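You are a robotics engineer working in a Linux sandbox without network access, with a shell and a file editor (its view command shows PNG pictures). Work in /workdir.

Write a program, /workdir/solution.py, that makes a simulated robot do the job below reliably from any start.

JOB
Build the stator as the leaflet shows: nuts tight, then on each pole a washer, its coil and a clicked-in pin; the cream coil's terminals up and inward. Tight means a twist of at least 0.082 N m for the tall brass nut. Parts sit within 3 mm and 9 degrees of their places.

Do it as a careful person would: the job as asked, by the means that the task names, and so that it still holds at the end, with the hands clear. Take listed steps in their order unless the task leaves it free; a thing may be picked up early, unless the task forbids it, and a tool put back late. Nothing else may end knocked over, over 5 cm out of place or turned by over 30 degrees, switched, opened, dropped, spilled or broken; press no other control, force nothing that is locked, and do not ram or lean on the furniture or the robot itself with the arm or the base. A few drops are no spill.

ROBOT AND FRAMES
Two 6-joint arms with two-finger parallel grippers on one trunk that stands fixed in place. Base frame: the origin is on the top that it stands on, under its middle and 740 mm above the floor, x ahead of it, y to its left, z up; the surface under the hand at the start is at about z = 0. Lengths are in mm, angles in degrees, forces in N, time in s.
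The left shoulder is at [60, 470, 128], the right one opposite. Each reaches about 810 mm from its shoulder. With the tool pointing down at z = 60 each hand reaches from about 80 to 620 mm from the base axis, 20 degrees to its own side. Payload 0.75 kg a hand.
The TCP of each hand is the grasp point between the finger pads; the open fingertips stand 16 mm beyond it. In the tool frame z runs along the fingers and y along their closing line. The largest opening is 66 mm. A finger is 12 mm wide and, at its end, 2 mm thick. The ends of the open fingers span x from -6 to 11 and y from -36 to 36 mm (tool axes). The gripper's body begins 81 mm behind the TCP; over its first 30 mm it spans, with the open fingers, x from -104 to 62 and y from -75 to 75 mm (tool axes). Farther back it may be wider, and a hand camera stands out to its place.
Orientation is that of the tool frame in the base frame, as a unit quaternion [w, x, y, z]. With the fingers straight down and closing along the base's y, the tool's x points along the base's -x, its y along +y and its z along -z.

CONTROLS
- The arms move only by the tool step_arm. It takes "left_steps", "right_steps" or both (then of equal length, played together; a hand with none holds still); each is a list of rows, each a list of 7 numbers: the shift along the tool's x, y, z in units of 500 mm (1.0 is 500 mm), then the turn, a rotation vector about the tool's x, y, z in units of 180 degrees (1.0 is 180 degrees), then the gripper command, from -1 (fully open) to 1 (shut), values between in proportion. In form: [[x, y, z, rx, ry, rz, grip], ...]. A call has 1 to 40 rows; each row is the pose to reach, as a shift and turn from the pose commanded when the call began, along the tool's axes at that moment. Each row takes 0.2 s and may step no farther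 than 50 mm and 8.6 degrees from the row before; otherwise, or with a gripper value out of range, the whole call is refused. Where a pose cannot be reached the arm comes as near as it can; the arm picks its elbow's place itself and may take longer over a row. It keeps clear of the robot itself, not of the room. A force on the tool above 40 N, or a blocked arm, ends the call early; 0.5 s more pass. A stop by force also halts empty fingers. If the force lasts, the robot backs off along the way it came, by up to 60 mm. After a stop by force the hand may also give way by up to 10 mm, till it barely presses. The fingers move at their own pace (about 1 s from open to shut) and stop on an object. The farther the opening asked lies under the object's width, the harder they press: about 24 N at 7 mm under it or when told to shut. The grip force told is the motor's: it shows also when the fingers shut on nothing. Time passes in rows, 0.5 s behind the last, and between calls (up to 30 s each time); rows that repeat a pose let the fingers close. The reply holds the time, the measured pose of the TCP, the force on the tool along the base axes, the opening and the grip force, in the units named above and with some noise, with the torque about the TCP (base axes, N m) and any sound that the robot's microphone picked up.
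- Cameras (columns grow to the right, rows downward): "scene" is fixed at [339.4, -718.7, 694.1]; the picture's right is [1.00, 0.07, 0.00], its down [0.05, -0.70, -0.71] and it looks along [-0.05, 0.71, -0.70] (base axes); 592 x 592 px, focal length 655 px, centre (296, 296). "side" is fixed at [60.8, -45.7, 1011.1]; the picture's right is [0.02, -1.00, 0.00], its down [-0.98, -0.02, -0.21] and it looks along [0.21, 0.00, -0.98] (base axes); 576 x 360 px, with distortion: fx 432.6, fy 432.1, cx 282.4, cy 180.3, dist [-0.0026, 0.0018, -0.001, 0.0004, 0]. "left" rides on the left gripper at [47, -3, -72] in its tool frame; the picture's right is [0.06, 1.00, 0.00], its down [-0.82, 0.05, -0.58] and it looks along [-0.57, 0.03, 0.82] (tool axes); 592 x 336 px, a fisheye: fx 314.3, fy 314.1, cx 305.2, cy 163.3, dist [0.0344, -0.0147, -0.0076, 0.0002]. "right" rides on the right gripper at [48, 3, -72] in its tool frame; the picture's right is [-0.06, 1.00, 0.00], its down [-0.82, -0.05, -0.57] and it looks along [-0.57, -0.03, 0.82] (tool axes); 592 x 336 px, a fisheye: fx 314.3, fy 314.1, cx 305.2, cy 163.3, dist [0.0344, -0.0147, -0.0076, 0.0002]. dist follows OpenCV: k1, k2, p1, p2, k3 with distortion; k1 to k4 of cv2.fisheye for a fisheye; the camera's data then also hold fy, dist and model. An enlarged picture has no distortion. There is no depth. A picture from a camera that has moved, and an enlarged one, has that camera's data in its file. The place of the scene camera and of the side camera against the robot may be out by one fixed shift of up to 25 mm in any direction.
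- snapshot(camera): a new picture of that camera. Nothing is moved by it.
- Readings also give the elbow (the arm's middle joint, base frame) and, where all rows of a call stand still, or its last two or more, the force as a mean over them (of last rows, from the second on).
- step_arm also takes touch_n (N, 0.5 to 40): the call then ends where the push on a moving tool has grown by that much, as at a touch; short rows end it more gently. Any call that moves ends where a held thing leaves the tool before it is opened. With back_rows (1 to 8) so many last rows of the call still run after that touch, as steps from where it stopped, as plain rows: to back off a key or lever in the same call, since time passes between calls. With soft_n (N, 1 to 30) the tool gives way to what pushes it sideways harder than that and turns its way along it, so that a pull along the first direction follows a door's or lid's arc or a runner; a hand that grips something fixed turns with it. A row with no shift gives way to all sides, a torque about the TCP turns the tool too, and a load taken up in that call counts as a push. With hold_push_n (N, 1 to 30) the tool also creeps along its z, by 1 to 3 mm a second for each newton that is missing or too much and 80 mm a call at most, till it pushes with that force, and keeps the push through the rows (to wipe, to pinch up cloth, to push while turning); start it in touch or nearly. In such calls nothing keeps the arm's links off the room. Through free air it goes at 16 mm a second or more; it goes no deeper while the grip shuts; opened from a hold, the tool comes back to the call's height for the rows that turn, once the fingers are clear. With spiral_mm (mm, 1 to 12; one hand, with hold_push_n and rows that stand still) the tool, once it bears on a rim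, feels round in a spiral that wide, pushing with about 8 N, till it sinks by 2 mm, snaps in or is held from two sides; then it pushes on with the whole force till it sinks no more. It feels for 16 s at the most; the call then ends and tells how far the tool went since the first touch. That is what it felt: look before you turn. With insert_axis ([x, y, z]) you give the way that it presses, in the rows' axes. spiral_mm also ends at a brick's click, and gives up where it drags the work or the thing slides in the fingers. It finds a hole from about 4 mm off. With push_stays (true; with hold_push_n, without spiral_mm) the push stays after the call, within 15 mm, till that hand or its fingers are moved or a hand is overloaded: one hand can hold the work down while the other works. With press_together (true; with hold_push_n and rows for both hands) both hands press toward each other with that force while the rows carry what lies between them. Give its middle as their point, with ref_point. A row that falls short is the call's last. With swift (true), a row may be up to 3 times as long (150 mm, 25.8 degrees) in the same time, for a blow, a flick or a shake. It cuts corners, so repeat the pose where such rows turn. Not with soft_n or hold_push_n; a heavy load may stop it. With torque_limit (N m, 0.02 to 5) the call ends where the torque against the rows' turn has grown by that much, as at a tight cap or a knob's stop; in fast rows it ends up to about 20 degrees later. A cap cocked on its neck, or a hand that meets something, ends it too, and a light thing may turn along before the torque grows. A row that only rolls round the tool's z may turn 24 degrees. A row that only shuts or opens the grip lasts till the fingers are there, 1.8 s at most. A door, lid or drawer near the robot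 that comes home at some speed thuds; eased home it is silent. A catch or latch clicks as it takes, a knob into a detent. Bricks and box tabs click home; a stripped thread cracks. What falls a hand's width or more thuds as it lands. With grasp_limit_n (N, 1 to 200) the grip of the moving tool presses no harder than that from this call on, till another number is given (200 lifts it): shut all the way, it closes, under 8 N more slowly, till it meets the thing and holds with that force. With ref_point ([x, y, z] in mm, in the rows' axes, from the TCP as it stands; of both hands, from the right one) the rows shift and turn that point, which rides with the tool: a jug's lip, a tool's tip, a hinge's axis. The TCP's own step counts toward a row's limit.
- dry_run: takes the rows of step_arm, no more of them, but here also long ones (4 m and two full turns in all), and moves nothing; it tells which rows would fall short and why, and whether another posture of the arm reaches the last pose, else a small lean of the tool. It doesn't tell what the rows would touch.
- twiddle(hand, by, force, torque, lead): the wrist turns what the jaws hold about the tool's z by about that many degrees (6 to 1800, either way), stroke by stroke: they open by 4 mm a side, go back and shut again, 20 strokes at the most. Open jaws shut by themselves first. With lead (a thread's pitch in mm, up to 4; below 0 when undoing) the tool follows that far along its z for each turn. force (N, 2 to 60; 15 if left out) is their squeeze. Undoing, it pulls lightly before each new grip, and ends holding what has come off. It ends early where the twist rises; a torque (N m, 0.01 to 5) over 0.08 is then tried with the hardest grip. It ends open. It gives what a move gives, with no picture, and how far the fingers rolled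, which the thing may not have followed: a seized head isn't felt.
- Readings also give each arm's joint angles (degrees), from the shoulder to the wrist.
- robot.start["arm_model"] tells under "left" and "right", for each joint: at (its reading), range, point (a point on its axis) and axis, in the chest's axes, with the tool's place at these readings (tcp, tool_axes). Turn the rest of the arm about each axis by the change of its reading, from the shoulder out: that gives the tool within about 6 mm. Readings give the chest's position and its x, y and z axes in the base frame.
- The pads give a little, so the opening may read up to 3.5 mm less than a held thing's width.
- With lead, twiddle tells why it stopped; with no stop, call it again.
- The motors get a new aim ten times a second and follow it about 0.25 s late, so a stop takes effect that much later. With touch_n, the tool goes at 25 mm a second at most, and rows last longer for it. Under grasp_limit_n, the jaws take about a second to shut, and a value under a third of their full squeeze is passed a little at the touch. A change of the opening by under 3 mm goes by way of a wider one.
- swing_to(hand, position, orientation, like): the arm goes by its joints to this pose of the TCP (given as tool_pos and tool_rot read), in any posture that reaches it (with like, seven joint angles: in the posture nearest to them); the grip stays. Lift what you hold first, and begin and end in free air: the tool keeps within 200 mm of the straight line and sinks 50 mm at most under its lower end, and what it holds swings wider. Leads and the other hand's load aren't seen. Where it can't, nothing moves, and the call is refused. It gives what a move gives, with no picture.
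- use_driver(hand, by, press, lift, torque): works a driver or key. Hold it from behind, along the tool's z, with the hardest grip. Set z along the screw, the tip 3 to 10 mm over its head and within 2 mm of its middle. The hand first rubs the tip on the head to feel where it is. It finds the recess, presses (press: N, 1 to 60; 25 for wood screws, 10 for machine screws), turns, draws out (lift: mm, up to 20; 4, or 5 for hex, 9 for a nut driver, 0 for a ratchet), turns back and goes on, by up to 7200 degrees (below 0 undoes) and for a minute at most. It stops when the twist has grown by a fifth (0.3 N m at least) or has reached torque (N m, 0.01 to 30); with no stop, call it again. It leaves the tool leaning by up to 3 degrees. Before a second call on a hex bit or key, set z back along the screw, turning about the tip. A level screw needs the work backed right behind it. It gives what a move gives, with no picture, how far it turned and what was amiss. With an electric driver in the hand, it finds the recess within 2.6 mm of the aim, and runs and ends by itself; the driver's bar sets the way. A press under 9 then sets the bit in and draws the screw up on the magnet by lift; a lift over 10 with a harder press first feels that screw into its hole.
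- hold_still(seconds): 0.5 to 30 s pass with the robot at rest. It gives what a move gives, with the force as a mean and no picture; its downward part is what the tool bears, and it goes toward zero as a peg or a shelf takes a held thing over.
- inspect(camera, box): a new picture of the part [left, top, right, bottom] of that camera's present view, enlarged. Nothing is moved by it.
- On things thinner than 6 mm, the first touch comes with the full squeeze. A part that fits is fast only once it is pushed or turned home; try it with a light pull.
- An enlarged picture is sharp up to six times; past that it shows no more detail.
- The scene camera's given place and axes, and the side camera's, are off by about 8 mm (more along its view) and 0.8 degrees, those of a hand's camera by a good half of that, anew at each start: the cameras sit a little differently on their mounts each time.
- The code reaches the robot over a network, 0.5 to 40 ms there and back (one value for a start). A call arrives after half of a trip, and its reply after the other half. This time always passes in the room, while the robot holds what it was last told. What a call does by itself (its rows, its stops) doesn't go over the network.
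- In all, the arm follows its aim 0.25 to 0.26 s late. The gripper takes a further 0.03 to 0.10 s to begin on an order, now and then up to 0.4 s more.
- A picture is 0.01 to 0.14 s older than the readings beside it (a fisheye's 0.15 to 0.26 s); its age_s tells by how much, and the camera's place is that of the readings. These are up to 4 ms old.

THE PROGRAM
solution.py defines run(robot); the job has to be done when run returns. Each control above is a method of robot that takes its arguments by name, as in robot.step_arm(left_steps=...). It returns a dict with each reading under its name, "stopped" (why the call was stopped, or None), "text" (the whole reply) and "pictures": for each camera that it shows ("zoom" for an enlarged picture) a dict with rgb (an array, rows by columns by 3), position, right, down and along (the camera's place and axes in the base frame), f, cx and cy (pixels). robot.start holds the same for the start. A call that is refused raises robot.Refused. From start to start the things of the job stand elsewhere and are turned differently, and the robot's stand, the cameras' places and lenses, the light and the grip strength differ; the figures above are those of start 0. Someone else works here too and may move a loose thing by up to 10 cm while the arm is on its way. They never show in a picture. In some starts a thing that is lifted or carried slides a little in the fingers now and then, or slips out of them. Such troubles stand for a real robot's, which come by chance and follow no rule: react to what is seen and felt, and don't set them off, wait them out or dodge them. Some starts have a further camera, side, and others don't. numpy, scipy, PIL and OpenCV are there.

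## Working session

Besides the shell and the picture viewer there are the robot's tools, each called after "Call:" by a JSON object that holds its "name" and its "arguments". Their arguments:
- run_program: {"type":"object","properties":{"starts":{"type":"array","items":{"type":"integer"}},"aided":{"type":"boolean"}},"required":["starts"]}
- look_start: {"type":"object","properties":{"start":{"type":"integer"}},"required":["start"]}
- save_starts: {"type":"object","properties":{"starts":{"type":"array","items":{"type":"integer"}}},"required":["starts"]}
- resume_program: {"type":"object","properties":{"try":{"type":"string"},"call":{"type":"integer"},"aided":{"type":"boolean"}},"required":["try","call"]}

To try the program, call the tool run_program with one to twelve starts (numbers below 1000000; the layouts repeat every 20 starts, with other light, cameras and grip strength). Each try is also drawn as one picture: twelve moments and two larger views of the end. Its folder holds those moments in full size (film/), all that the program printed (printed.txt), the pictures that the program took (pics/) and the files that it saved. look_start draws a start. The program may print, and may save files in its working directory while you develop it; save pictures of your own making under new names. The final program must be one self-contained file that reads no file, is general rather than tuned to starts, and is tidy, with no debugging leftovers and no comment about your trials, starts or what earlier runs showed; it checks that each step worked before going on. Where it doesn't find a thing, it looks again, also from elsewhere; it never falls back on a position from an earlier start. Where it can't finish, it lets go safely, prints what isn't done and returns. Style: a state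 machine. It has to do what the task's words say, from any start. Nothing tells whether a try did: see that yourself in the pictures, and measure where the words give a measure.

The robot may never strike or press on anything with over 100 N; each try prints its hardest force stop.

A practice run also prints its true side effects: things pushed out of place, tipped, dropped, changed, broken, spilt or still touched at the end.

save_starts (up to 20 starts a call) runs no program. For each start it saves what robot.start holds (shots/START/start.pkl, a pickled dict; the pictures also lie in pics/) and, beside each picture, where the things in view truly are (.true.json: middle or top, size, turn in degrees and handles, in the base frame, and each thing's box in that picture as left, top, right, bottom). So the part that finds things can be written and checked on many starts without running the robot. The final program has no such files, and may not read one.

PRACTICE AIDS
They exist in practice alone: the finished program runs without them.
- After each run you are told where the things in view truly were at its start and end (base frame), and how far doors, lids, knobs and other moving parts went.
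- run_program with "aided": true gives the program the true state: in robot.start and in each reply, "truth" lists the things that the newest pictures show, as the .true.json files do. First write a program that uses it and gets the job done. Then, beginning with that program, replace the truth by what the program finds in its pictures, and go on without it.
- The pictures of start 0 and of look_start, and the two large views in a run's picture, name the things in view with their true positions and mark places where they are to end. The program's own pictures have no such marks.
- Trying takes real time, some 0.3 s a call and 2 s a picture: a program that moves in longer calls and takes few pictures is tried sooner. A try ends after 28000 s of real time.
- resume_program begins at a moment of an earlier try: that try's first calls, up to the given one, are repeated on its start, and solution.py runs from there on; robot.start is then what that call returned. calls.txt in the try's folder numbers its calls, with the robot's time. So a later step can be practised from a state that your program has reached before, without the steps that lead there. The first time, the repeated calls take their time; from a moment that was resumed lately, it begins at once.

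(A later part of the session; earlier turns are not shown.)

```bash
cd /workdir && cat src/m_job.py | tail -n +331; cat dev/w17.py; cat dev/lib4.py
```

```text
    def grip(self):
        """Shuts the fingers on the part and checks by their opening that it is between them."""
        task, arm, part = self.task, self.arm, self.task.part
        goal = part.pose @ task.grip
        slack = np.array((0.45, 0.45, 0.8, 1, 1, 2) if part.seat and part.kind is NUT else (0.8, 0.7, 0.8, 1.5, 1.5, 1.5))
        self.reach_for(goal)
        arm.settle(goal, PAD, slack, goal[:3, :3])
        arm.confirm()
        arm.tried.append(arm.q)
        if norm(carry(arm.pose(), PAD) - carry(goal, PAD)) > 3:
            raise Stuck(f"the fingers did not get round the {part.kind.name}")
        if task.hold.scrapes and not part.seat:
            arm.inch(shift(z=-1.5) @ goal, PAD, (2, 2, 0.4, 3, 3, 3), force=-2 * UP, rows=2)
        else:
            arm.relax()
            arm.settle(goal, PAD, 1.7 * slack, goal[:3, :3], rounds=5)
        off = gap(goal, arm.pose()) * [1, 0, 1, 0, 1, 0]
        arm.fingers(0)
        if not self.gripping():
            arm.fingers(task.hold.width + PICK_MARGIN)
            self.rise()
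            return State.PLAN
        task.held = inv(task.grip @ nudge(off))
        if part.seat:
            return {"screw": State.SCREW, "tighten": State.TIGHTEN}.get(task.hold.use, State.PUSH)
        return State.LIFT

    def lift(self):
        """Lifts the part; a heavy one that swings in the fingers is put back and gripped anew."""
        task, arm, kind = self.task, self.arm, self.task.part.kind
        goal, taken = task.part.pose @ task.grip, task.held
        arm.weight, arm.balance = kind.weight, taken[:3, 3]
        self.move(shift(z=HOVER) @ goal, 6)
        if kind.weight and self.holding():
            if not self.find_load(self.load_view()) or norm(gap(taken, task.held)[3:]) > 8:
                self.move(shift(z=1) @ goal, 6)
                self.let_go()
                return State.PLAN
        return State.BRING if task.spot is None else State.SET_DOWN

    def set_down(self):
        """Leaves the part on the table, to take it again with another grip or the other arm."""
        task, arm = self.task, self.arm
        self.go_above(task.spot @ inv(task.held))
        self.find_load(self.load_view())
        self.move(shift(z=4) @ task.spot @ inv(task.held))
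        arm.settle(shift(z=2) @ task.spot @ inv(task.held), PAD, (3, 3, 1, 2, 2, 2))
        arm.inch(shift(z=-1) @ task.spot @ inv(task.held), PAD, (3, 3, 0.5, 2, 2, 2), rows=2)
        task.part.pose, task.part.set_downs = task.spot, task.part.set_downs + 1
        self.let_go()
        return State.PLAN

    def bring(self):
        """Brings the part above its seat and makes sure that, as it lies in the fingers, it can go in."""
        task, kind, planner = self.task, self.task.part.kind, Planner(self.bench, self.task.part.kind)
        seats = [seat for step in self.steps for seat in step if seat.kind is kind and seat.part is None]
        sound = task.misses < 2 * len(ENTRY_OFFSETS)
        for _ in range(2):
            sound = sound and planner.reseat(task, seats)
            task.target = self.bench.seat_pose(task.seat)
            if sound and norm(gap(self.arm.pose(), shift(z=HOVER) @ self.tool_at(kind.way.entry + STAND_OFF))) > 15:
                self.go_above(self.tool_at(kind.way.entry + STAND_OFF))
                sound = self.find_load(self.load_view()) or self.gripping()
            if not self.holding():
                raise Stuck(f"the {kind.name} slipped out")
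        if sound:
            return State.ENTER
        self.arm.tried.append(self.arm.q)
        task.spot = planner.put_aside(task)
        return State.SET_DOWN if task.spot is not None else self.give_up(f"the {kind.name} cannot be put anywhere")

    def enter(self):
        """Lines the part up by a picture of both it and its seat, and starts it on."""
        task, arm, kind = self.task, self.arm, self.task.part.kind
        way, before = kind.way, task.held
        self.move(self.tool_at(way.entry + STAND_OFF))
        view = self.load_view(carry(task.target, kind.corners))
        self.find_load(view)
        if np.abs(gap(before, task.held)).max() > 4:
            self.rise()
            task.misses += 1
            return State.BRING
        across, up = ENTRY_OFFSETS[task.misses % len(ENTRY_OFFSETS)]
        offset = across * np.array([0, 1, 0]) + up * np.cross(way.out, [0, 1, 0])
        task.target = self.seat_in(view, task.seat, [(kind.shape, arm.pose() @ task.held)]) @ shift(*offset)
        tip, axes = carry(task.held, way.tip), task.target[:3, :3]
        arm.settle(self.tool_at(way.entry + 2.5), tip, way.aim, axes)
        arm.confirm()
        arm.inch(self.tool_at(way.entry - 5), tip, np.maximum(way.aim, (0, 0, 0, 3, 3, 1)), axes, rows=3)
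        if self.depth() > way.entry - 2.3 and way.feels:
            arm.feel(-axes @ way.out)
        if self.on_way() and (self.depth() < way.entry - 2.3 or not way.feels):
            self.slide_on(way.entry - way.engaged - 3)
        if self.started():
            return State.PUSH
        self.move(shift(*(axes @ way.out) * (way.entry + STAND_OFF - self.depth())) @ arm.pose(), 4)
        self.rise()
        task.misses += 1
        return State.BRING

    def slide_on(self, goal):
        """Moves the part along its way in short stretches, as long as it follows."""
        while self.depth() > goal + 1.5:
            before = self.depth()
            aim = max(goal, before - 10)
            self.move(self.tool_at(aim), 4)
            if aim == goal or self.depth() > before - 4:
                break

    def push(self):
        """Takes a started part home, or as near as the fingers allow; a pin is pressed till it clicks."""
        task, arm, part = self.task, self.arm, self.task.part
        way = part.kind.way
        self.slide_on(task.stop + 0.5 if task.stop > 2 else way.entry - 6 if part.kind is NUT else -1.5)
        if task.stop <= 2 and (self.depth() < 5 or part.kind is PIN):
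            axes = task.target[:3, :3]
            for force in np.linspace(0, way.push, int(np.ceil(way.push / 4)) + 1)[1:]:
                if part.kind is PIN and arm.clicks > task.clicks and (self.depth() < 0.3 or force > 12):
                    break
                arm.inch(self.tool_at(self.depth() - 1.5), carry(task.held, way.tip), (0.6, 0.6, 0.6, 3, 3, 3), axes,
                         force=-force * axes @ way.out, rows=2)
            part.fast |= part.kind is PIN and arm.clicks > task.clicks
        return State.RELEASE

    def screw(self):
        """Runs the nut down in strokes of five flats, until it bears."""
        task, arm = self.task, self.arm
        sign, axis, height, turned = arm.links.sign, task.target[:2, 3], arm.pose()[2, 3], 0.0
        for _ in range(12):
            before = arm.q[5]
            task.part.snug = not arm.roll(145 - sign * arm.order[5], torque_limit=0.06)
            turned += sign * (arm.q[5] - before)
            if task.part.snug or not self.gripping():
                break
            arm.fingers(19)
            arm.roll(-300)
            goal = arm.pose()
            goal[:3, 3] = *(axis - 12 * goal[:2, 2]), height - min(turned / 360 * NUT_PITCH, 5)
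            arm.inch(goal, np.array([0, 0, 12.0]), (1, 1, 1, 2, 2, 9))
            arm.fingers(0)
            arm.confirm()
        return State.RELEASE

    def tighten(self):
        """Turns on in small steps till the twist is well over its mark, or the nut pries the jaws open."""
        arm, nut = self.arm, self.task.part
        width, readings, twist = arm.width, [0.0], 0.0
        while twist < 1.5 * NUT_TIGHT and abs(arm.width - width) < 0.6 and len(readings) < 14 and arm.roll(2.5, 2):
            readings.append(arm.twist() - WRIST_FRICTION)
            twist = max(twist, np.mean(readings[-2:]))
        arm.roll(-5, 2)
        nut.twists.append(twist)
        nut.snug = twist > 0.5 * NUT_TIGHT
        nut.fast = any(sum(other > share * NUT_TIGHT for other in nut.twists) >= times for share, times in TWIST_PROOFS)
        return State.RELEASE

    def let_go(self):
        arm = self.arm
        arm.weight = 0.0
        arm.relax()
        arm.fingers(self.task.hold.width + RELEASE_MARGIN)
        self.task.held = None
        self.rise()

    def release(self):
        task = self.task
        task.part.pose = task.part.kind.way.at(self.bench.seat_pose(task.seat), max(self.depth(), 0))
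        task.part.seat, task.seat.part = task.seat, task.part
        self.let_go()
        self.arm.fingers(OPEN)
        return State.CHECK

    def find_on_seat(self, view):
        """Finds the task's part somewhere along its way in; tells whether it is there."""
        task, bench = self.task, self.bench
        part, kind, way = task.part, task.part.kind, task.part.kind.way
        seat = self.seat_in(view, task.seat, [(kind.shape, part.pose)])
        hang = shift(z=-0.9 * way.out[0])
        guesses = [way.at(seat, depth) @ hang @ turn(z=yaw) for depth in np.arange(0, way.entry, 2)
                   for yaw in {NUT: (0, 15, 30, 45), WASHER: (0, -14, 14)}.get(kind, [0])]
        cov = spread(0.6 + way.out, (2, 7, 4) if kind is WASHER else (3, 3, 6 if kind is NUT else 2))
        fit = locate(view, kind.shape, guesses, cov, 1.0, bench.blockers(seat[:3, 3], part), tries=6)
        off = inv(seat) @ fit.pose
        depth = off[:3, 3] @ way.out
        if fit.quality <= SURE or norm(off[:3, 3] - depth * way.out) > 3.5:
            return False
        task.target, part.pose = seat, kind.nearest_twin(fit.pose, part.pose)
        tilt = np.arccos(min(way.out @ off[:3, :3] @ way.out, 1)) / RAD
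        part.snug &= depth < way.home
        part.fast |= kind is PIN and depth < 0.8 and task.seat.tries > 3
        if part.fast and depth < way.home and tilt < 6.5:
            self.accept(task.seat, heading(off[:, 0]) if kind is CORE else 0.0)
        return True

    def check(self):
        """Sees where the part has come to rest, from other sides too if need be."""
        task, bench = self.task, self.bench
        part, seat = task.part, bench.seat_pose(task.seat)
        rays = [unit((self.arm.pose() @ self.arm.mount)[:3, 3] - seat[:3, 3])]
        while not self.find_on_seat(self.arm.look(np.vstack([carry(pose, part.kind.corners) for pose in (seat, part.pose)]), 22)):
            ray = self.overlook(seat[:3, 3], 170, rays, aside=22) if len(rays) < 3 else None
            if ray is None:
                return self.lose(part)
            rays.append(ray)
        return State.PLAN

    def recover(self):
        """After a move that was stopped or refused: goes on with the part if it is still held."""
        task, arm = self.task, self.arm
        arm.tried += [arm.q] * 2
        if self.bench.fixture is None or not self.bench.parts:
            self.rise()
            return State.CALIBRATE if self.bench.fixture is None else State.SURVEY
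        if self.holding():
            if self.started():
                return State.RELEASE
            self.rise(20)
            task.misses += 1
            return State.BRING if task.spot is None else State.SET_DOWN
        place, dropped = carry(arm.pose(), PAD), task is not None and task.held is not None
        arm.weight = 0.0
        if dropped:
            task.held = None
        if place[2] < 90:
            arm.fingers(max(arm.opening, task.hold.width + RELEASE_MARGIN) if task else arm.opening)
            self.rise()
        if dropped and task.part.seat:
            return State.CHECK
        return self.lose(task.part, place) if dropped else State.PLAN

    def finish(self):
        """Lets go of anything still held, takes the hand away and tells what is left undone."""
        if self.holding():
            self.task.spot = Planner(self.bench, self.task.part.kind).put_aside(self.task)
            self.set_down() if self.task.spot is not None else self.let_go()
        self.task, self.arm.opening = None, OPEN
        self.park()

    def report(self):
        left = [seat.kind.name for step in self.steps for seat in step if not seat.done]
        print(f"Not done: {', '.join(left)} ({self.reason})." if left else "The stator is built.")


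def run(robot):
    job, state = Job(robot), State.CALIBRATE
    troubles = (Stuck, robot.Refused, np.linalg.LinAlgError, cv2.error)
    while state is not State.FINISH:
        try:
            state = getattr(job, state.value)()
        except troubles as trouble:
            state = job.note_trouble(trouble)
    try:
        job.finish()
    except troubles as trouble:
        print(f"The hand could not be taken away: {trouble}.")
    job.report()
exec(open('/workdir/dev/lib4.py').read())
np.set_printoptions(precision=2,suppress=True,linewidth=200)
d0='/workdir/runs/042_start'
C=[(26,686),(26,690),(32,660),(32,664),(22,685),(22,687),(20,637),(27,827),(26,714),(26,716),(26,724),(26,733),(26,735),(26,855),(32,697),(32,714),(32,726),(32,847),(32,701),(32,718),(26,737),(26,875)]
for s,no in C[int(sys.argv[1])::2]:
    d=d0+str(s);n=max(int(os.path.basename(f)[1:5]) for f in glob.glob(d+'/c*_fetch.ck') if int(os.path.basename(f)[1:5])<no)
    j=ck(f'{d}/c{n:04d}_fetch.ck');p=j.task.part;B=j.bench;v=load(f'{d}/v{no:04d}.pkl');t=time.time()
    r=B.examine(v,p);print(s,no,None if r is None else r[2],'%.1f'%(time.time()-t))
exec(open('/workdir/dev/lib3.py').read())
class Pose: pass
class Dummy:
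    class Refused(Exception): pass
def ck(path):
    class U(pickle.Unpickler):
        def persistent_load(s,k): return Dummy() if k=='robot' else globals()[k[6:]] if k.startswith('class ') else State[k[6:]] if k.startswith('state ') else [x for x in KINDS if x.name==k][0]
    if not os.path.exists(path): path=sorted(glob.glob(path+'*.ck'))[-1]
    return U(open(path,'rb')).load()[1]
```

```bash
cd /workdir && cat dev/harness.py; cat dev/drop2.py; ls runs | tail -30; grep -n -i "examine" runs/043_start25/log.txt | cut -c1-170 | head -60
```

```text
# ======================= development harness (not part of the final program) =======================
import pickle,time,os,glob,traceback,json
np.set_printoptions(precision=2, suppress=True, linewidth=250)
LOG=open('log.txt','a')
def log(*a): print(*a,file=LOG,flush=True)
class Spy:
    def __init__(s,robot,n=0): s.r=robot;s.start=robot.start;s.Refused=robot.Refused;s.n=n;s.last=robot.start;s.t=robot.start['time'];s.tr=open('trace.txt','a')
    def __getattr__(s,name):
        if name.startswith('__'): raise AttributeError(name)
        f=getattr(s.r,name)
        def g(**k):
            s.n+=1
            r=f(**k)
            if 'time' in r: s.last=r;s.t=r['time']
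            side=k.get('hand') or k.get('camera') or ('left' if 'left_steps' in k else 'right' if 'right_steps' in k else JOB[0].arm.side)
            ex=[l for l in r['text'].split('\n') if l and not l.startswith(('left_','right_','chest','time','stops so far','truth','right joints','left joints'))]
            if side+'_tool_pos' in r: print(s.n,'%.1f'%s.t,name,side[0],len(k.get(side+'_steps',())),np.array(r[side+'_tool_pos']),'F',np.array(r[side+'_force']),'M',r[side+'_moment'][2],'w',r[side+'_grip_width'],'g',r[side+'_grasp_force'],'J6',r[side+'_joint angles'][6],{a:b for a,b in k.items() if a in('torque_limit','spiral_mm')} or '',ex or '',file=s.tr,flush=True)
            if name not in('inspect','snapshot') and (ex or r.get('stopped')) and 'torque_limit' not in k: log('     #%d'%s.n,r.get('stopped') or '',[e[:200] for e in ex])
            return r
        return g
JOB=[None];SPY=[None]
def keep(view,name): pickle.dump(dict(view.__dict__,slopes={},maps={},tones=None,rgb=cv2.imencode('.png',view.rgb)[1]),open(name+'.pkl','wb'))
def draw(view,shape,pose,blockers):
    if not hasattr(view,'no'): return
    back=inv(view.pose);o=Outline(view,shape,back@pose,[(a,back@b) for a,b in blockers],most=260)
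    im=IM.setdefault(view.no,view.rgb[:,:,::-1].copy())
    if len(o.rows):
        m,c=o.nearest_edges(2)
        for p,ok in zip(o.pixels,(np.abs(m)<1.2)&(c>0.2)): cv2.circle(im,tuple((p*8).astype(int)),8,(0,255,0) if ok else (0,0,255),-1,cv2.LINE_AA,3)
    cv2.imwrite('v%04d.jpg'%view.no,im)
    for k in list(IM):
        if k!=view.no: del IM[k]
IM={};FITS=[]
_look=Arm.look
def look(self,*a):
    v=_look(self,*a);v.no=SPY[0].n;keep(v,'v%04d'%v.no);cv2.imwrite('v%04d.jpg'%v.no,v.rgb[:,:,::-1]);return v
Arm.look=look
_locate=locate
def locate(view,shape,guesses,cov,reach=0.0,blockers=(),tries=3,boldness=1.0):
    f=_locate(view,shape,guesses,cov,reach,blockers,tries,boldness);FITS.append((f,shape,blockers,f.quality));return f
def traced(cls,name,after):
    f=getattr(cls,name)
    def g(self,*a,**k):
        del FITS[:];pre=copy.copy(JOB[0].task);pp=pre and pre.part.pose;r=f(self,*a,**k);after(self,r,pre,pp,*a);return r
    setattr(cls,name,g)
def best(view,shape):
    L=[x for x in FITS if x[1] is shape]
    if not L: return 'none'
    f,_,bl,q=max(L,key=lambda x:x[0].quality);draw(view,shape,f.pose,bl);return 'v%d q%.2f n%d/%d'%(view.no,f.quality,f.count,len(L))
traced(Bench,'examine',lambda s,r,pre,pp,view,part:log('   examine',best(view,part.kind.shape),None if r is None else gap(part.pose,r),None if r is None else '(%.0f,%.0f,%.1f) up %.2f %.2f %.2f'%(*r[:3,3],*r[2,:3])))
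traced(Job,'find_load',lambda s,r,pre,pp,view:log('   load',best(view,s.task.part.kind.shape),gap(inv(pre.held),inv(s.task.held)),'w',s.arm.width))
_seat_in=Job.seat_in
def seat_in(s,view,seat,others=()):
    n=len(FITS);r=_seat_in(s,view,seat,others);L=FITS[n:];f=L[-1];del FITS[n:];draw(view,f[1],f[0].pose,f[2]);log('   base q%.2f n%d/%d'%(f[0].quality,f[0].count,len(L)),*['(%.2f/%d)'%(x[0].quality,x[0].count) for x in L[:-1]],gap(s.bench.seat_pose(seat),r));return r
Job.seat_in=seat_in
traced(Job,'find_on_seat',lambda s,r,pre,pp,view:log('   onseat',best(view,s.task.part.kind.shape),r,r and gap(s.task.target,s.task.part.pose),'done' if s.task.seat.done else ''))
_disc=Bench.discover
def discover(s,kind,views,wanted):
    n=len(s.parts);_disc(s,kind,views,wanted);r=s.parts[n:];log('   discover',kind.name,[v.no for v in views][-1:],' '.join('(%.0f,%.0f,%.0f|%.1f)'%(*p.pose[:3,3],p.pose[2,2]) for p in r),'' if len(r)==wanted else 'MISSING');return r
Bench.discover=discover
_lik=Bench.likeliest
def likeliest(s,kind,sightings):
    r=_lik(s,kind,sightings)
    if JOB[0].missing: log('   likeliest',kind.name,SPY[0].n,'%.2f'%r[0],r[0] and r[1][:3,3])
    return r
Bench.likeliest=likeliest
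_sight=Calibration.sight
def sight(s,arm,view):
    del FITS[:];r=_sight(s,arm,view);log('   sight',arm.side,r,best(view,FIXTURE),s.values[24:]);return r
Calibration.sight=sight
_settle=Arm.settle
def settle(s,goal,point=PAD,slack=(0.6,0.6,0.6,1,1,1),axes=np.eye(3),rounds=12):
    n=SPY[0].n;r=_settle(s,goal,point,slack,axes,rounds);log('   settle',r,SPY[0].n-n,s.miss(goal,point,np.ones(6),axes)[0]);return r
Arm.settle=settle
def depthlog(name,cls):
    f=getattr(cls,name)
    def g(s,*a,**k):
        j=JOB[0];d=j.depth();r=f(s,*a,**k);log('   %s %.1f -> %.1f'%(name,d,j.depth()),gap(j.task.target,j.arm.pose()@j.task.held),'F',j.arm.force);return r
    setattr(cls,name,g)
depthlog('slide_on',Job);depthlog('feel',Arm)
_tighten=Job.tighten
def tighten(s):
    del TW[:];r=_tighten(s);log('   tighten',' '.join(TW),np.array(s.task.part.twists),s.task.part.fast);return r
Job.tighten=tighten
_twist=Arm.twist;TW=[]
def twist(s,*a): r=_twist(s,*a);TW.append('%.3f/%.1f'%(r,s.width));return r
Arm.twist=twist
class Pick(pickle.Pickler):
    def persistent_id(s,o):
        if isinstance(o,Spy): return 'robot'
        if isinstance(o,Kind): return o.name
        if isinstance(o,State): return 'state '+o.name
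        if isinstance(o,type) and globals().get(o.__name__) is o and o.__module__==Spy.__module__: return 'class '+o.__name__
def restore(robot,path):
    class U(pickle.Unpickler):
        def persistent_load(s,k): return robot if k=='robot' else globals()[k[6:]] if k.startswith('class ') else State[k[6:]] if k.startswith('state ') else [x for x in KINDS if x.name==k][0]
    return U(open(path,'rb')).load()
def describe(job):
    t=job.task
    if not t: return ''
    lean=np.arccos(np.clip(-((t.part.pose@t.grip)[2,2]),-1,1))/RAD
    return '%s %s (%.0f,%.0f) seat%.0f lean%.0f try%d miss%d%s'%(t.part.kind.name,t.arm.side,*t.part.pose[:2,3],heading(t.seat.place[:,3]),lean,t.seat.tries,t.misses,'' if t.spot is None else ' stage(%.0f,%.0f)'%tuple(t.spot[:2,3]))
RESUME=None;UNTIL=lambda job,state:False
def run(robot):
    robot=SPY[0]=Spy(robot);notes=[]
    if RESUME: robot.n,job,state=restore(robot,RESUME)
    else: job,state=Job(robot),State.CALIBRATE
    JOB[0]=job
    for a in job.arms: a.lens.rgb=a.lens.rgb[:1,:1]
    try:
        while state is not State.FINISH and not UNTIL(job,state):
            log('#%d t%.0f cpu%.0f %s'%(robot.n,robot.t,time.process_time(),state.name),describe(job) if state in(State.FETCH,State.RECOVER,State.BRING) else '')
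            with open('c%04d_%s.ck'%(robot.n,state.value),'wb') as f: Pick(f).dump((robot.n,job,state))
            if state is State.SEARCH: notes.append('search %s'%job.missing[0].name.split()[0])
            try:
                state=getattr(job,state.value)()
            except (Stuck,robot.Refused) as trouble:
                log('   TROUBLE',repr(trouble)[:300]);notes.append('#%d %s'%(robot.n,str(trouble)[:70]))
                state=job.note_trouble(trouble)
        if state is State.FINISH: job.finish()
    except Exception:
        log(traceback.format_exc());print(traceback.format_exc()[-200:])
    log('END #%d t%.0f rss%d'%(robot.n,robot.t,__import__('resource').getrusage(0).ru_maxrss//1024),job.reason);print('; '.join(notes)[-60:]);job.report()

# many forced drops, nuts and washers left out
_s=int(os.getcwd().split('start')[-1].split('_')[0]) if 'start' in os.getcwd() else 0
_r=np.random.default_rng(_s);LEFT=[14];MOST_TROUBLES=200;DROPPED=COILS+(CORE,);SKIP=(1,2);LAST=5
_follow=Arm.follow
def follow(self,path,*a,**k):
    j=JOB[0];t=j and j.task;f=__import__('sys')._getframe
    if t and t.held is not None and len(path)>5 and t.part.kind in DROPPED and LEFT[0]:
        carrying=f(1).f_code.co_name=='travel';entering=f(1).f_code.co_name=='line' and f(3).f_code.co_name=='enter' and t.misses==0 and not t.part.seat and j.depth()>t.part.kind.way.entry
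        if _r.random()<(0.5 if carrying and t.spot is None else 0.2 if carrying or entering else 0)*(1.4 if t.part.kind is CREAM else 1):
            n=max(int(len(path)*_r.uniform(0.25,1.0)),1);_follow(self,path[:n]);log('   FORCED DROP',t.part.kind.name,self.pose()[:3,3]);LEFT[0]-=1;t.seat.tries=0;t.part.set_downs=0
            self.fingers(t.hold.width+12);self.fingers(0);self.lose_step();raise Stuck('')
    return _follow(self,path,*a,**k)
Arm.follow=follow
def UNTIL(job,state):
    for k in SKIP:
        for s in job.steps[k]: s.done=True
    return state is State.PLAN and all(s.done for s in job.steps[LAST])
041_start41
041_start43
041_start44
041_start46
041_start47
041_start49
041_start50
041_start51
041_start53
041_start57
041_start58
041_start59
042_start20
042_start22
042_start23
042_start26
042_start27
042_start28
042_start32
042_start34
042_start35
042_start36
043_start21
043_start23
043_start24
043_start25
043_start26
043_start29
043_start31
043_start36
23:   examine v58 q0.94 n700/5 [-0.31  2.01  0.03  0.31 -0.16  0.09] (428,253,6.2) up 0.00 0.00 1.00
36:   examine v72 q0.93 n700/5 [-0.15  0.34 -0.36 -0.01  0.05  0.06] (427,202,6.0) up -0.00 0.00 1.00
39:   examine v74 q0.93 n700/5 [ 0.57 -0.69  0.13  0.11 -0.06  0.12] (428,202,6.1) up -0.00 0.01 1.00
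53:   examine v95 q0.96 n700/5 [-0.04  0.16  0.31  0.17  0.33 -0.07] (417,183,9.0) up -0.06 0.00 1.00
56:   examine v97 q0.96 n700/5 [ 0.85 -0.04  0.32  0.14 -0.26  0.12] (417,184,9.3) up -0.05 0.00 1.00
78:   examine v129 q0.80 n352/2 [ -0.41  -0.1    0.06  -1.42  -0.19 179.79] (226,182,14.5) up -0.00 0.00 1.00
81:   examine v132 q0.76 n413/2 [-0.59 -0.4   0.47 -0.5   0.29  0.1 ] (226,183,15.0) up -0.01 -0.01 1.00
93:   examine v150 q0.74 n415/2 [ 0.22  0.78  0.51  0.14 -0.06 -0.  ] (202,67,9.9) up -1.00 0.02 -0.03
96:   examine v152 q0.77 n277/2 [-0.21 -1.9   0.26  0.01 -2.11 -1.83] (203,69,10.1) up -1.00 -0.01 0.01
106:   examine v169 q0.86 n383/2 [ 1.26  0.23  0.59  0.13  0.16 -0.34] (171,132,15.0) up -0.00 0.00 1.00
117:   examine v182 q0.72 n317/17 [  0.04  -2.44  -3.57   0.27 125.77 124.48] (219,212,9.4) up -1.00 -0.02 0.03
120:   examine v184 q0.72 n339/2 [   0.89    0.47    1.29   -3.29   -0.47 -178.51] (219,211,8.5) up 1.00 -0.00 -0.01
123:   examine v186 q0.66 n367/13 [   1.36    0.64   -0.81    1.17   -0.41 -178.6 ] (219,212,9.9) up -1.00 0.03 -0.03
126:   examine v188 q0.64 n381/18 [ 0.01  1.14  0.3   0.11  0.02 -0.85] (219,211,9.9) up -1.00 0.01 -0.03
136:   examine v205 q0.78 n289/2 [ 0.24 -1.22 -0.92  0.14 -0.94 -0.48] (111,133,9.3) up -1.00 -0.01 0.02
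146:   examine v234 q0.75 n380/2 [ 0.11  0.04  0.14 -0.18  0.12  0.2 ] (150,73,14.6) up -0.00 -0.00 1.00
158:   examine v252 q0.66 n356/10 [-0.09 -0.22 -0.11  0.31 -0.96 -0.06] (243,129,9.3) up -1.00 0.01 0.03
161:   examine v254 q0.60 n357/16 [ -1.39  -0.4   -0.31   3.04   0.27 177.96] (243,129,10.7) up 1.00 0.02 -0.01
164:   examine v256 q0.61 n369/18 [ -0.11  -0.19  -0.15  -0.1    0.35 179.31] (243,129,10.6) up -1.00 -0.04 -0.01
167:   examine v258 q0.60 n283/18 [ 0.5   0.05 -0.09 -0.58  1.6   1.59] (243,129,10.1) up -1.00 -0.01 -0.04
177:   examine v275 q0.81 n288/2 [-0.83 -0.91 -0.95 -0.03 -0.66 -0.23] (111,133,10.3) up -1.00 -0.00 0.01
187:   examine v292 q0.77 n380/2 [ 1.04  0.23 -0.03  0.23  0.05  0.7 ] (230,92,14.4) up -0.00 0.00 1.00
198:   examine v307 q0.69 n380/14 [ 0.06  0.21  0.18 -0.4   0.18  0.11] (253,72,14.6) up -0.00 -0.02 1.00
201:   examine v311 q0.76 n357/2 [-2.89 -0.13 -0.    1.3   0.39 -0.46] (255,75,14.6) up -0.01 0.00 1.00
221:   examine v340 q0.93 n422/1 [ 0.11  0.46  0.24 -0.08  0.74  0.55] (161,202,15.1) up -0.00 -0.00 1.00
241:   examine v370 q0.59 n357/9 None None
244:   examine v373 q0.55 n453/9 None None
247:   examine v378 q0.55 n384/9 None None
250:   examine v383 q0.54 n412/9 None None
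253:   examine v388 q0.36 n328/9 None None
256:   examine v393 q0.54 n282/9 [-0.79  0.13  0.09  0.03 -0.09  0.66] (256,-76,28.0) up 0.01 0.00 1.00
259:   examine v395 q0.62 n318/9 [15.68  1.49  7.95  0.25 12.8  -0.3 ] (254,-60,36.2) up -0.21 0.01 0.98
262:   examine v398 q0.62 n278/9 [  5.17  -2.71  -8.63   0.29 -68.64  -0.16] (252,-67,28.8) up 0.99 -0.00 0.16
265:   examine v400 q0.57 n312/9 [ 0.15  0.66  1.69 -0.11  0.43  0.14] (251,-65,29.0) up -0.99 0.00 0.15
271:   examine v412 q0.54 n340/9 None None
274:   examine v415 q0.60 n298/9 [-10.88  -1.65  -0.64  68.55  10.13  -7.05] (254,-40,27.5) up -0.21 0.91 0.36
278:   examine v418 q0.54 n288/9 None None
280:   examine v421 q0.62 n168/9 None None
282:   examine v425 q0.66 n281/9 [  2.37  -2.59   0.18  -9.63 -43.23  -3.74] (255,-37,28.4) up 0.62 -0.15 0.77
285:   examine v427 q0.53 n295/9 None None
288:   examine v430 q0.52 n312/9 None None
290:   examine v433 q0.43 n230/9 None None
292:   examine v436 q0.68 n311/9 [-0.17  0.09  5.67 -1.36 22.14  0.6 ] (252,3,33.6) up -0.35 -0.03 0.94
295:   examine v439 q0.58 n310/9 [ 11.76  -4.49 -10.38  -1.38  21.8   -0.8 ] (248,-11,27.8) up -0.03 0.01 1.00
298:   examine v441 q0.60 n229/9 None None
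301:   examine v444 q0.59 n345/9 [ 0.19  0.4   1.16 -0.03  0.3   0.25] (249,-98,22.8) up 1.00 -0.01 -0.03
304:   examine v447 q0.61 n332/9 [ 5.54 -5.09 10.1   0.91 89.14 -0.28] (254,-108,28.1) up 0.05 -0.00 1.00
307:   examine v449 q0.58 n374/9 None None
310:   examine v452 q0.61 n459/9 [-0.58  1.9  -0.33 28.75  2.55 -0.76] (251,-41,27.6) up -0.05 0.48 0.88
313:   examine v454 q0.61 n347/9 [ 14.77 -13.    -7.93  25.71  30.1  -86.16] (237,-57,27.7) up -0.12 0.00 0.99
316:   examine v457 q0.49 n279/10 None None
319:   examine v460 q0.56 n354/9 [-0.96  0.29  0.08  0.33  0.23 -0.21] (255,-42,28.0) up -0.04 0.00 1.00
322:   examine v462 q0.68 n274/11 [ -7.93   0.8   -9.06 -72.16  22.85  17.54] (256,-35,18.6) up -0.42 -0.87 0.26
326:   examine v465 q0.83 n471/1 [-0.29  0.31 -0.54  0.22  0.84 -0.41] (299,174,14.3) up 0.00 0.00 1.00
329:   examine v468 q0.97 n427/1 [ 0.09 -0.4   0.54  0.18 -0.24  0.3 ] (298,174,14.8) up 0.00 0.00 1.00
340:   examine v483 q0.86 n280/1 [ 0.09  0.89 -0.33  1.28  0.41  0.13] (311,165,19.7) up -0.01 1.00 -0.02
343:   examine v486 q0.87 n313/1 [ 0.74  0.25  0.89 -0.03 -0.18 -1.12] (312,165,19.4) up 0.03 -1.00 -0.02
354:   examine v502 q0.70 n453/4 [ 0.78 -1.73 -0.41 -0.09  0.28 -0.53] (97,100,16.1) up -0.00 1.00 -0.01
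357:   examine v505 q0.86 n273/1 [ 1.43 -3.06  0.25 -0.8  -0.64 -1.82] (99,99,19.1) up 0.04 -1.00 -0.02
367:   examine v526 q0.97 n423/1 [-1.43 -1.87  0.11  0.11 -0.24  1.45] (152,154,15.1) up 0.00 0.00 1.00
```

```bash
cd /workdir && cat src/e_parts.py src/i_kit.py
```

```text
# ---------------------------------------------------------------------------------------------
# The kit. The fixture's frame lies on the table under the hub, with the SOURCE mark towards -x.
# ---------------------------------------------------------------------------------------------

BASE_Z, PLATE_Z, BOSS_Z, CORE_Z, HUB_Z, STUD_Z, DOWEL_Z = 5.8, 25.2, 41.2, 54.0, 54.6, 62.7, 33.2
POLE_Z = CORE_Z - 6
POLE_ROOT, POLE_TIP, PIN_RADIUS, STUD_RADIUS, DOWEL_RADIUS = 28.0, 62.0, 55.44, 21.5, 62.2
POLES, STUDS = (180, 108, -108, 36, -36), (72, -72)
WASHER_T, COIL_T, PIN_HEAD, PIN_SHANK = 1.6, 19.0, 10.65, 11.35
SIDEWAYS = turn(x=90) @ turn(y=90)


def fixture_shape():
    shape = Shape(1.5)
    shape.loft(circle(72.3, n=120), [(PLATE_Z - 3.45, 0), (PLATE_Z, 0)], creases=[0, 1])
    for angle in (72, 144, -72, -144):
        shape.mark(spun(oblong(2.84, 8.28, 2.83, 6) + [63.13, 0], angle), PLATE_Z, 1)
    shape.loft(circle(25.93, n=64), [(PLATE_Z, 0), (BOSS_Z, 0)], creases=[None, 1])
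    shape.loft(circle(12.63, n=48), [(BOSS_Z, 0), (HUB_Z - 1.9, 0), (HUB_Z, 1.58)], creases=[None, 0, 1])
    shape.mark(circle(8.93, n=48), HUB_Z, 0)
    for sign in (1, -1):
        stud, dowel = turn(z=sign * STUDS[0]) @ shift(STUD_RADIUS), shift(DOWEL_RADIUS, 14 * sign)
        shape.loft(circle(2.5, n=24), [(BOSS_Z, 0), (STUD_Z - 1, 0), (STUD_Z, 1)], stud, creases=[None, 0, 1])
        shape.loft(circle(2, n=24), [(PLATE_Z, 0), (DOWEL_Z - 1, 0), (DOWEL_Z, 1)], dowel, creases=[1, 0, 1])
        shape.solid(circle(2.5), BOSS_Z, STUD_Z, stud)
        shape.solid(circle(2), PLATE_Z, DOWEL_Z, dowel)
    shape.loft(oblong(60.1, 82), [(0, 0), (BASE_Z - 1, 0), (BASE_Z, 1)], creases=[0, 0, 0], sides=False)
    shape.solid(circle(72.3, n=120), PLATE_Z - 3.45, PLATE_Z)
    shape.solid(circle(25.9), PLATE_Z, BOSS_Z)
    shape.solid(circle(12.6), BOSS_Z, HUB_Z - 1)
    shape.solid(oblong(60.1, 82), 0, BASE_Z)
    return shape


def core_shape():
    """The white dot lies towards -x."""
    shape = Shape(1.2)
    pole = np.array([[POLE_ROOT, -9.55], [POLE_TIP - 1.6, -9.55], [POLE_TIP, -7.95], [POLE_TIP, 7.95],
                     [POLE_TIP - 1.6, 9.55], [POLE_ROOT, 9.55], [POLE_ROOT, POLE_ROOT * np.tan(36 * RAD)]])
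    outline = np.vstack([spun(pole, 180 + 72 * k) for k in range(5)])
    shape.loft(outline, [(-6, 0), (6, 0)])
    shape.loft(circle(12.86, n=48), [(-6, 0), (6, 0)], hole=True)
    shape.spacing = 0.5
    for angle in POLES:
        shape.mark(spun(circle(2.1, PIN_RADIUS, n=24), angle), 6, 1)
    for angle in STUDS:
        shape.mark(spun(circle(2.77, STUD_RADIUS, n=24), angle), 6, 1)
    shape.mark(circle(3.45, -STUD_RADIUS, n=24), 6, -1)
    shape.solid(outline, -6, 6, holes=[circle(12.86)])
    return shape


def nut_shape():
    """Two of its flats look along x."""
    shape = Shape(0.5)
    outline = spun(circle(6 / np.cos(30 * RAD), n=6), 30)
    shape.loft(outline, [(-6, 0), (6, 0)])
    shape.spacing = 0.25
    for face in (EYE, turn(x=180)):
        shape.mark(circle(2.8), 6, 1, face)
    shape.solid(outline, -6, 6)
    return shape


def washer_shape():
    """Its opening looks along x, as a coil's does."""
    shape = Shape(0.8)
    outline, bore, half = oblong(17.55, 13.45, 4.24, 6), oblong(10.54, 6.9), WASHER_T / 2
    shape.loft(outline, [(-half, 0.5), (-0.3, 0), (0.3, 0), (half, 0.5)], SIDEWAYS, creases=[0] * 4, sides=False)
    shape.loft(bore, [(-half, 0), (half, 0)], SIDEWAYS, creases=[0, 0], hole=True, sides=False)
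    shape.solid(outline, -half, half, SIDEWAYS, [bore])
    return shape


def coil_shape(flange, winding, bulge, terminals):
    """Terminals sit on a tab that stands up from the flange at -x."""
    shape = Shape(0.8)
    half, inner, bore = COIL_T / 2, COIL_T / 2 - 1.35, oblong(10.45, 6.92)
    for tab, side in ((False, SIDEWAYS), (terminals, turn(z=180) @ SIDEWAYS)):
        outline = oblong(*flange, 5.75, 6)
        if tab:
            outline = np.insert(outline, 7, [[11.6, 14.45], [8, 21.55], [-8, 21.55], [-11.6, 14.45]], axis=0)
        shape.loft(outline, [(inner, 0.4), (inner + 0.4, 0), (half - 0.4, 0), (half, 0.4)], side,
                   creases=[0] * 4, sides=False)
        shape.mark(bore, half, 0, side)
        shape.solid(outline, inner, half, side, [bore])
    levels = [(inner * x, bulge * abs(x) ** 2.5) for x in (-1, -0.8, -0.45, 0, 0.45, 0.8, 1)]
    shape.loft(oblong(*winding, 7.5, 6), levels, SIDEWAYS, creases=[1, 0, 0, 0, 0, 0, 1])
    shape.solid(oblong(*np.subtract(winding, 0.3 * bulge), 7.5, 6), -inner, inner, SIDEWAYS, [bore])
    return shape


def pin_shape():
    """Its origin is where head and shank meet."""
    shape = Shape(0.4)
    shape.loft(circle(6, n=48), [(0, 0), (PIN_HEAD - 1, 0), (PIN_HEAD, 1)])
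    shape.loft(circle(2.1), [(-PIN_SHANK, 0.87), (1.35 - PIN_SHANK, 0), (0, 0)], creases=[0, 0, None])
    shape.solid(circle(6), 0, PIN_HEAD - 0.7)
    shape.solid(circle(2.1), 1 - PIN_SHANK, 0)
    return shape


def pickup_shape():
    """Its origin is under its foot, which is long in y."""
    shape = Shape(0.7)
    foot, body = oblong(6.55, 19, 4.1, 2), oblong(6.45, 8.95, 1.5, 3)
    shape.loft(foot, [(0, 0), (3, 0)], sides=False)
    for sign in (1, -1):
        shape.mark(circle(2.3, 0, 14 * sign), 3, 1)
    shape.loft(body, [(3, 0), (25.7, 0), (26.6, 0.38), (27, 1.27)], creases=[1, 0, 0, 0])
    for side in (EYE, turn(z=180)):
        shape.mark(circle(2.86, 0, 19.7), 6.65, -1, side @ SIDEWAYS)
    shape.solid(foot, 0, 3)
    shape.solid(body, 3, 26.6)
    return shape


FIXTURE = fixture_shape()


# ---------------------------------------------------------------------------------------------
# The kinds of part: how each looks, rests, is held and goes in. Then the steps of the leaflet.
# ---------------------------------------------------------------------------------------------

OUTWARD = np.array([1.0, 0.0, 0.0])
ALONG_X, ALONG_Y, ALONG_Z, ANY_TILT = turn(z=90), EYE, turn(x=90), np.arange(0, 360, 7.5)


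class Hold:
    """A point of a part between the pads, the closing line, the width there and how deep the point lies.
    It has a grip for each tilt about that line and each side of the camera. A hold with a use serves
    only for that, on the seat. One that scrapes needs the fingertips down on the table."""

    def __init__(self, point, line, width, depth, cost=0.0, beside=PAD[0], use=None, scrapes=False,
                 tilts=ANY_TILT, sides=(0, 180)):
        self.width, self.cost, self.use, self.scrapes = width, cost, use, scrapes
        self.grips = [shift(*point) @ line @ turn(z=side) @ turn(y=tilt) @ shift(-beside, 0, depth - FINGER_Z)
                      for side in sides for tilt in tilts]


class Way:
    """How a part goes to its seat: against `out`, led by its point `tip`, engaged over the last `entry` mm.
    aim: the slack in mm and degrees where it enters; home: how many mm short it may stay; push: N at the end;
    engaged: mm after which it stays on by itself; feels: whether it may feel for its hole."""

    def __init__(self, out, tip, entry, aim, home, push, engaged=2.5, feels=False):
        self.out, self.tip, self.entry, self.aim = out, -tip * out, entry, aim
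        self.home, self.push, self.engaged, self.feels = home, push, engaged, feels

    def at(self, seat, depth):
        return seat @ shift(*depth * self.out)


class Kind:
    """rests: poses on a level support, the usual one first; it can be set down in those of `stands`.
    tint: ranges of hue, saturation and brightness; turns and flips: its symmetries."""

    def __init__(self, name, shape, blocks, holds, way, rests, stands, tint,
                 turns=1, flips=False, lookalikes=1, weight=0.0):
        self.name, self.shape, self.blocks, self.way = name, shape, blocks, way
        self.rests, self.stands, self.tint, self.weight = rests, [rests[k] for k in stands], tint, weight
        self.twins = np.array([turn(z=360 * k / turns) @ turn(x=180 * flip)
                               for flip in range(1 + flips) for k in range(turns)])
        self.lookalikes = [turn(z=360 * k / lookalikes) for k in range(1, lookalikes)]
        self.corners = np.vstack([block.corners() for block in blocks])
        self.middle = blocks[0].pose[:3, 3] if len(blocks) < 3 else np.zeros(3)
        self.size = norm(self.corners - self.middle).max()
        pairs = [(grip, hold) for hold in holds for grip in hold.grips
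                 if clearance(carry(grip, finger_points(hold.width + 2.5))[None], blocks)[0] > 0.3]
        self.grips, self.holds = np.array([grip for grip, _ in pairs]), [hold for _, hold in pairs]

    def stances(self, rest, step):
        """The rest turned in steps about the upright, but for turns that look the same."""
        poses = []
        for yaw in np.arange(0, 360, step):
            pose = turn(z=yaw) @ rest
            if not any(np.abs(other @ self.twins - pose).max((1, 2)).min() < 1e-6 for other in poses):
                poses.append(pose)
        return poses

    def nearest_twin(self, pose, like):
        poses = pose @ self.twins
        return poses[(poses[:, :3, :3] * like[:3, :3]).sum((1, 2)).argmax()]


class Part:
    def __init__(self, kind, pose):
        self.kind, self.pose, self.seat = kind, pose, None
        self.set_downs, self.fast, self.snug, self.twists = 0, kind not in (NUT, PIN), False, []

    def blocks(self):
        return [block.moved(self.pose) for block in self.kind.blocks]


class Seat:
    """A part's place, in the core's frame or else in the fixture's."""

    def __init__(self, kind, place, on_core=False):
        self.kind, self.place, self.on_core = kind, place, on_core
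        self.part, self.done, self.tries = None, False, 0


def coil_kind(name, flange, winding, bulge, height, tint, terminals=False):
    blocks = [Block(EYE, (COIL_T / 2, 18.4, height))]
    rests = [shift(z=height), shift(z=COIL_T / 2) @ turn(y=-90), shift(z=18.5) @ turn(x=90)]
    if terminals:
        blocks.append(Block(shift(-8.8, 0, 18), (1.5, 9, 3.6)))
        rests += [shift(z=COIL_T / 2) @ turn(y=90), shift(z=18.5) @ turn(x=-90), shift(z=16.9) @ turn(y=158)]
    holds = [Hold((x, 0, 0), ALONG_Y, 37.0, 2.5) for x in (-2.5, 2.5)]
    holds += [Hold((0, 0, 0), ALONG_X, COIL_T, 1.5, 3), Hold((2.5, 0, 0), ALONG_Z, 2 * height, 2.5, 3)]
    return Kind(name, coil_shape(flange, winding, bulge, terminals), blocks, holds,
                Way(OUTWARD, COIL_T / 2, 32.4, (1.5, 0.8, 0.45, 1.5, 2, 2), 0.9, 5, engaged=13),
                rests, range(5 if terminals else 2), tint,
                turns=2 - terminals, flips=not terminals, lookalikes=1 + terminals)


# The heavy core is held near its middle, with each finger nested in the corner between a pole and the hub.
CORE = Kind("core", core_shape(),
            [Block(turn(z=a) @ shift(x), (half, wide, 6)) for a in POLES for x, half, wide in ((14, 14, 20.3), (45, 17, 9.55))],
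            [Hold(carry(turn(z=a), (-18.5, 0, 2.75)), turn(z=a), width, 3.25, cost, tilts=[180 - lean], sides=[0])
             for a in POLES for lean, width, cost in ((7.5, 61.3, 0.6), (15, 62, 0), (22.5, 63, 0), (30, 64.3, 0.8))],
            Way(UP, 6, STUD_Z - POLE_Z + 6, (0.4, 0.4, 1.5, 0.7, 0.7, 0.8), 1.5, 3),
            [shift(z=6)], [0], None, lookalikes=5, weight=5.2)
NUT = Kind("nut", nut_shape(), [Block(turn(z=a), (6, 3.46, 6)) for a in (0, 60, 120)],
           [Hold((0, 0, 1), ALONG_X, 12.0, 2.5), Hold((0, 0, 0), ALONG_Y, 13.9, 1.5, 4),
            Hold((0, 0, 2), ALONG_X, 12.0, 3.5, beside=0, use="screw", tilts=[180]),
            Hold((0, 0, 0), ALONG_X, 12.0, 4.5, use="tighten", tilts=[180])],
           Way(UP, 6, STUD_Z - CORE_Z, (0.45, 0.45, 1.3, 1.2, 1.2, 5), 1.5, 0, feels=True),
           [shift(z=6), shift(z=6) @ turn(y=90)], [0], ((33, 55), (0.42, 1), (0.2, 9)), turns=6, flips=True)
WASHER = Kind("washer", washer_shape(), [Block(EYE, (WASHER_T / 2, 17.3, 13.3))],
              [Hold((0, 0, z), ALONG_Y, 34.6, 2, z / 5) for z in (0, 3)]
              + [Hold((4.5, 0, 0), ALONG_Y, 34.6, 2, use="push")]
              + [Hold((0, 0, 0), ALONG_Y, 34.6, 0, 4, corner, scrapes=True, tilts=90 + way * np.arange(30, 60, 7.5), sides=[0])
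                 for corner, way in ((8, -1), (-2, 1))],
              Way(OUTWARD, WASHER_T / 2, POLE_TIP - POLE_ROOT, (1.5, 0.8, 0.45, 1.5, 2, 2), 2.3, 3, engaged=8),
              [shift(z=18.5), shift(z=WASHER_T / 2) @ turn(y=90)], [1], ((-25, 12), (0.33, 1), (0.15, 9)), turns=2, flips=True)
CREAM = coil_kind("cream coil", (18.0, 14.4), (18.6, 14.6), 0.9, 14.45, ((27, 58), (0.09, 0.33), (0.85, 9)), True)
COPPER = coil_kind("copper coil", (18.5, 14.8), (17.95, 14.2), 0.0, 14.95, ((13, 27), (0.42, 1), (0.25, 9)))
GREEN = coil_kind("green coil", (18.45, 14.7), (18.6, 15.15), 1.25, 15.1, ((100, 170), (0.3, 1), (0.15, 9)))
PIN = Kind("pin", pin_shape(), [post(6, 0, PIN_HEAD), post(2, -PIN_SHANK, 0)],
           [Hold((0, 0, 5.3), ALONG_Y, 12.0, 1.5), Hold((0, 0, 7), ALONG_Y, 12.0, 1, 1),
            Hold((0, 0, -7), ALONG_Y, 4.0, 1.5, 2, tilts=range(-45, 46, 15)),
            Hold((0, 0, PIN_HEAD), ALONG_Y, 0.0, -1.8, use="push", tilts=(172.5, 180, 187.5))],
           Way(UP, PIN_SHANK, PIN_SHANK, (0.35, 0.35, 1.2, 1.5, 1.5, 5), 1.5, 22, feels=True),
           [shift(z=PIN_SHANK), shift(z=6) @ turn(y=90), shift(z=PIN_HEAD) @ turn(x=180)], [1, 2],
           ((37, 58), (0.5, 1), (0.3, 9)), turns=24)
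PICKUP = Kind("pickup", pickup_shape(), [Block(shift(z=13.5), (6.45, 8.9, 13.5)), Block(shift(z=1.5), (6.5, 19, 1.5))],
              [Hold((0, 0, 17.5), ALONG_Y, 17.9, 1.5)],
              Way(UP, 0, DOWEL_Z - PLATE_Z, (0.35, 0.35, 1.2, 1, 1.5, 1), 1.8, 9, feels=True),
              [EYE, shift(z=6.5) @ turn(y=90)], [0], ((-180, 180), (0, 0.4), (0, 0.62)), turns=2)
KINDS = [GREEN, COPPER, WASHER, CREAM, NUT, PIN, CORE, PICKUP]
COILS = (CREAM, COPPER, GREEN)
RIVALS = {NUT: PIN, PIN: NUT}  # alike in colour and size


def leaflet_steps():
    def on_poles(kind, poles, radius, height=0.0):
        return [Seat(kind, turn(z=angle) @ shift(radius, 0, height), on_core=True) for angle in poles]

    coil_radius = POLE_ROOT + WASHER_T + COIL_T / 2
    return [[Seat(CORE, shift(z=POLE_Z))],
            [Seat(NUT, turn(z=angle) @ shift(STUD_RADIUS, 0, CORE_Z + 6)) for angle in STUDS],
            on_poles(WASHER, POLES, POLE_ROOT + WASHER_T / 2),
            on_poles(CREAM, POLES[:1], coil_radius),
            on_poles(COPPER, POLES[1:3], coil_radius),
            on_poles(GREEN, POLES[3:], coil_radius),
            on_poles(PIN, POLES, PIN_RADIUS, 6),
            [Seat(PICKUP, shift(DOWEL_RADIUS, 0, PLATE_Z))]]
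```

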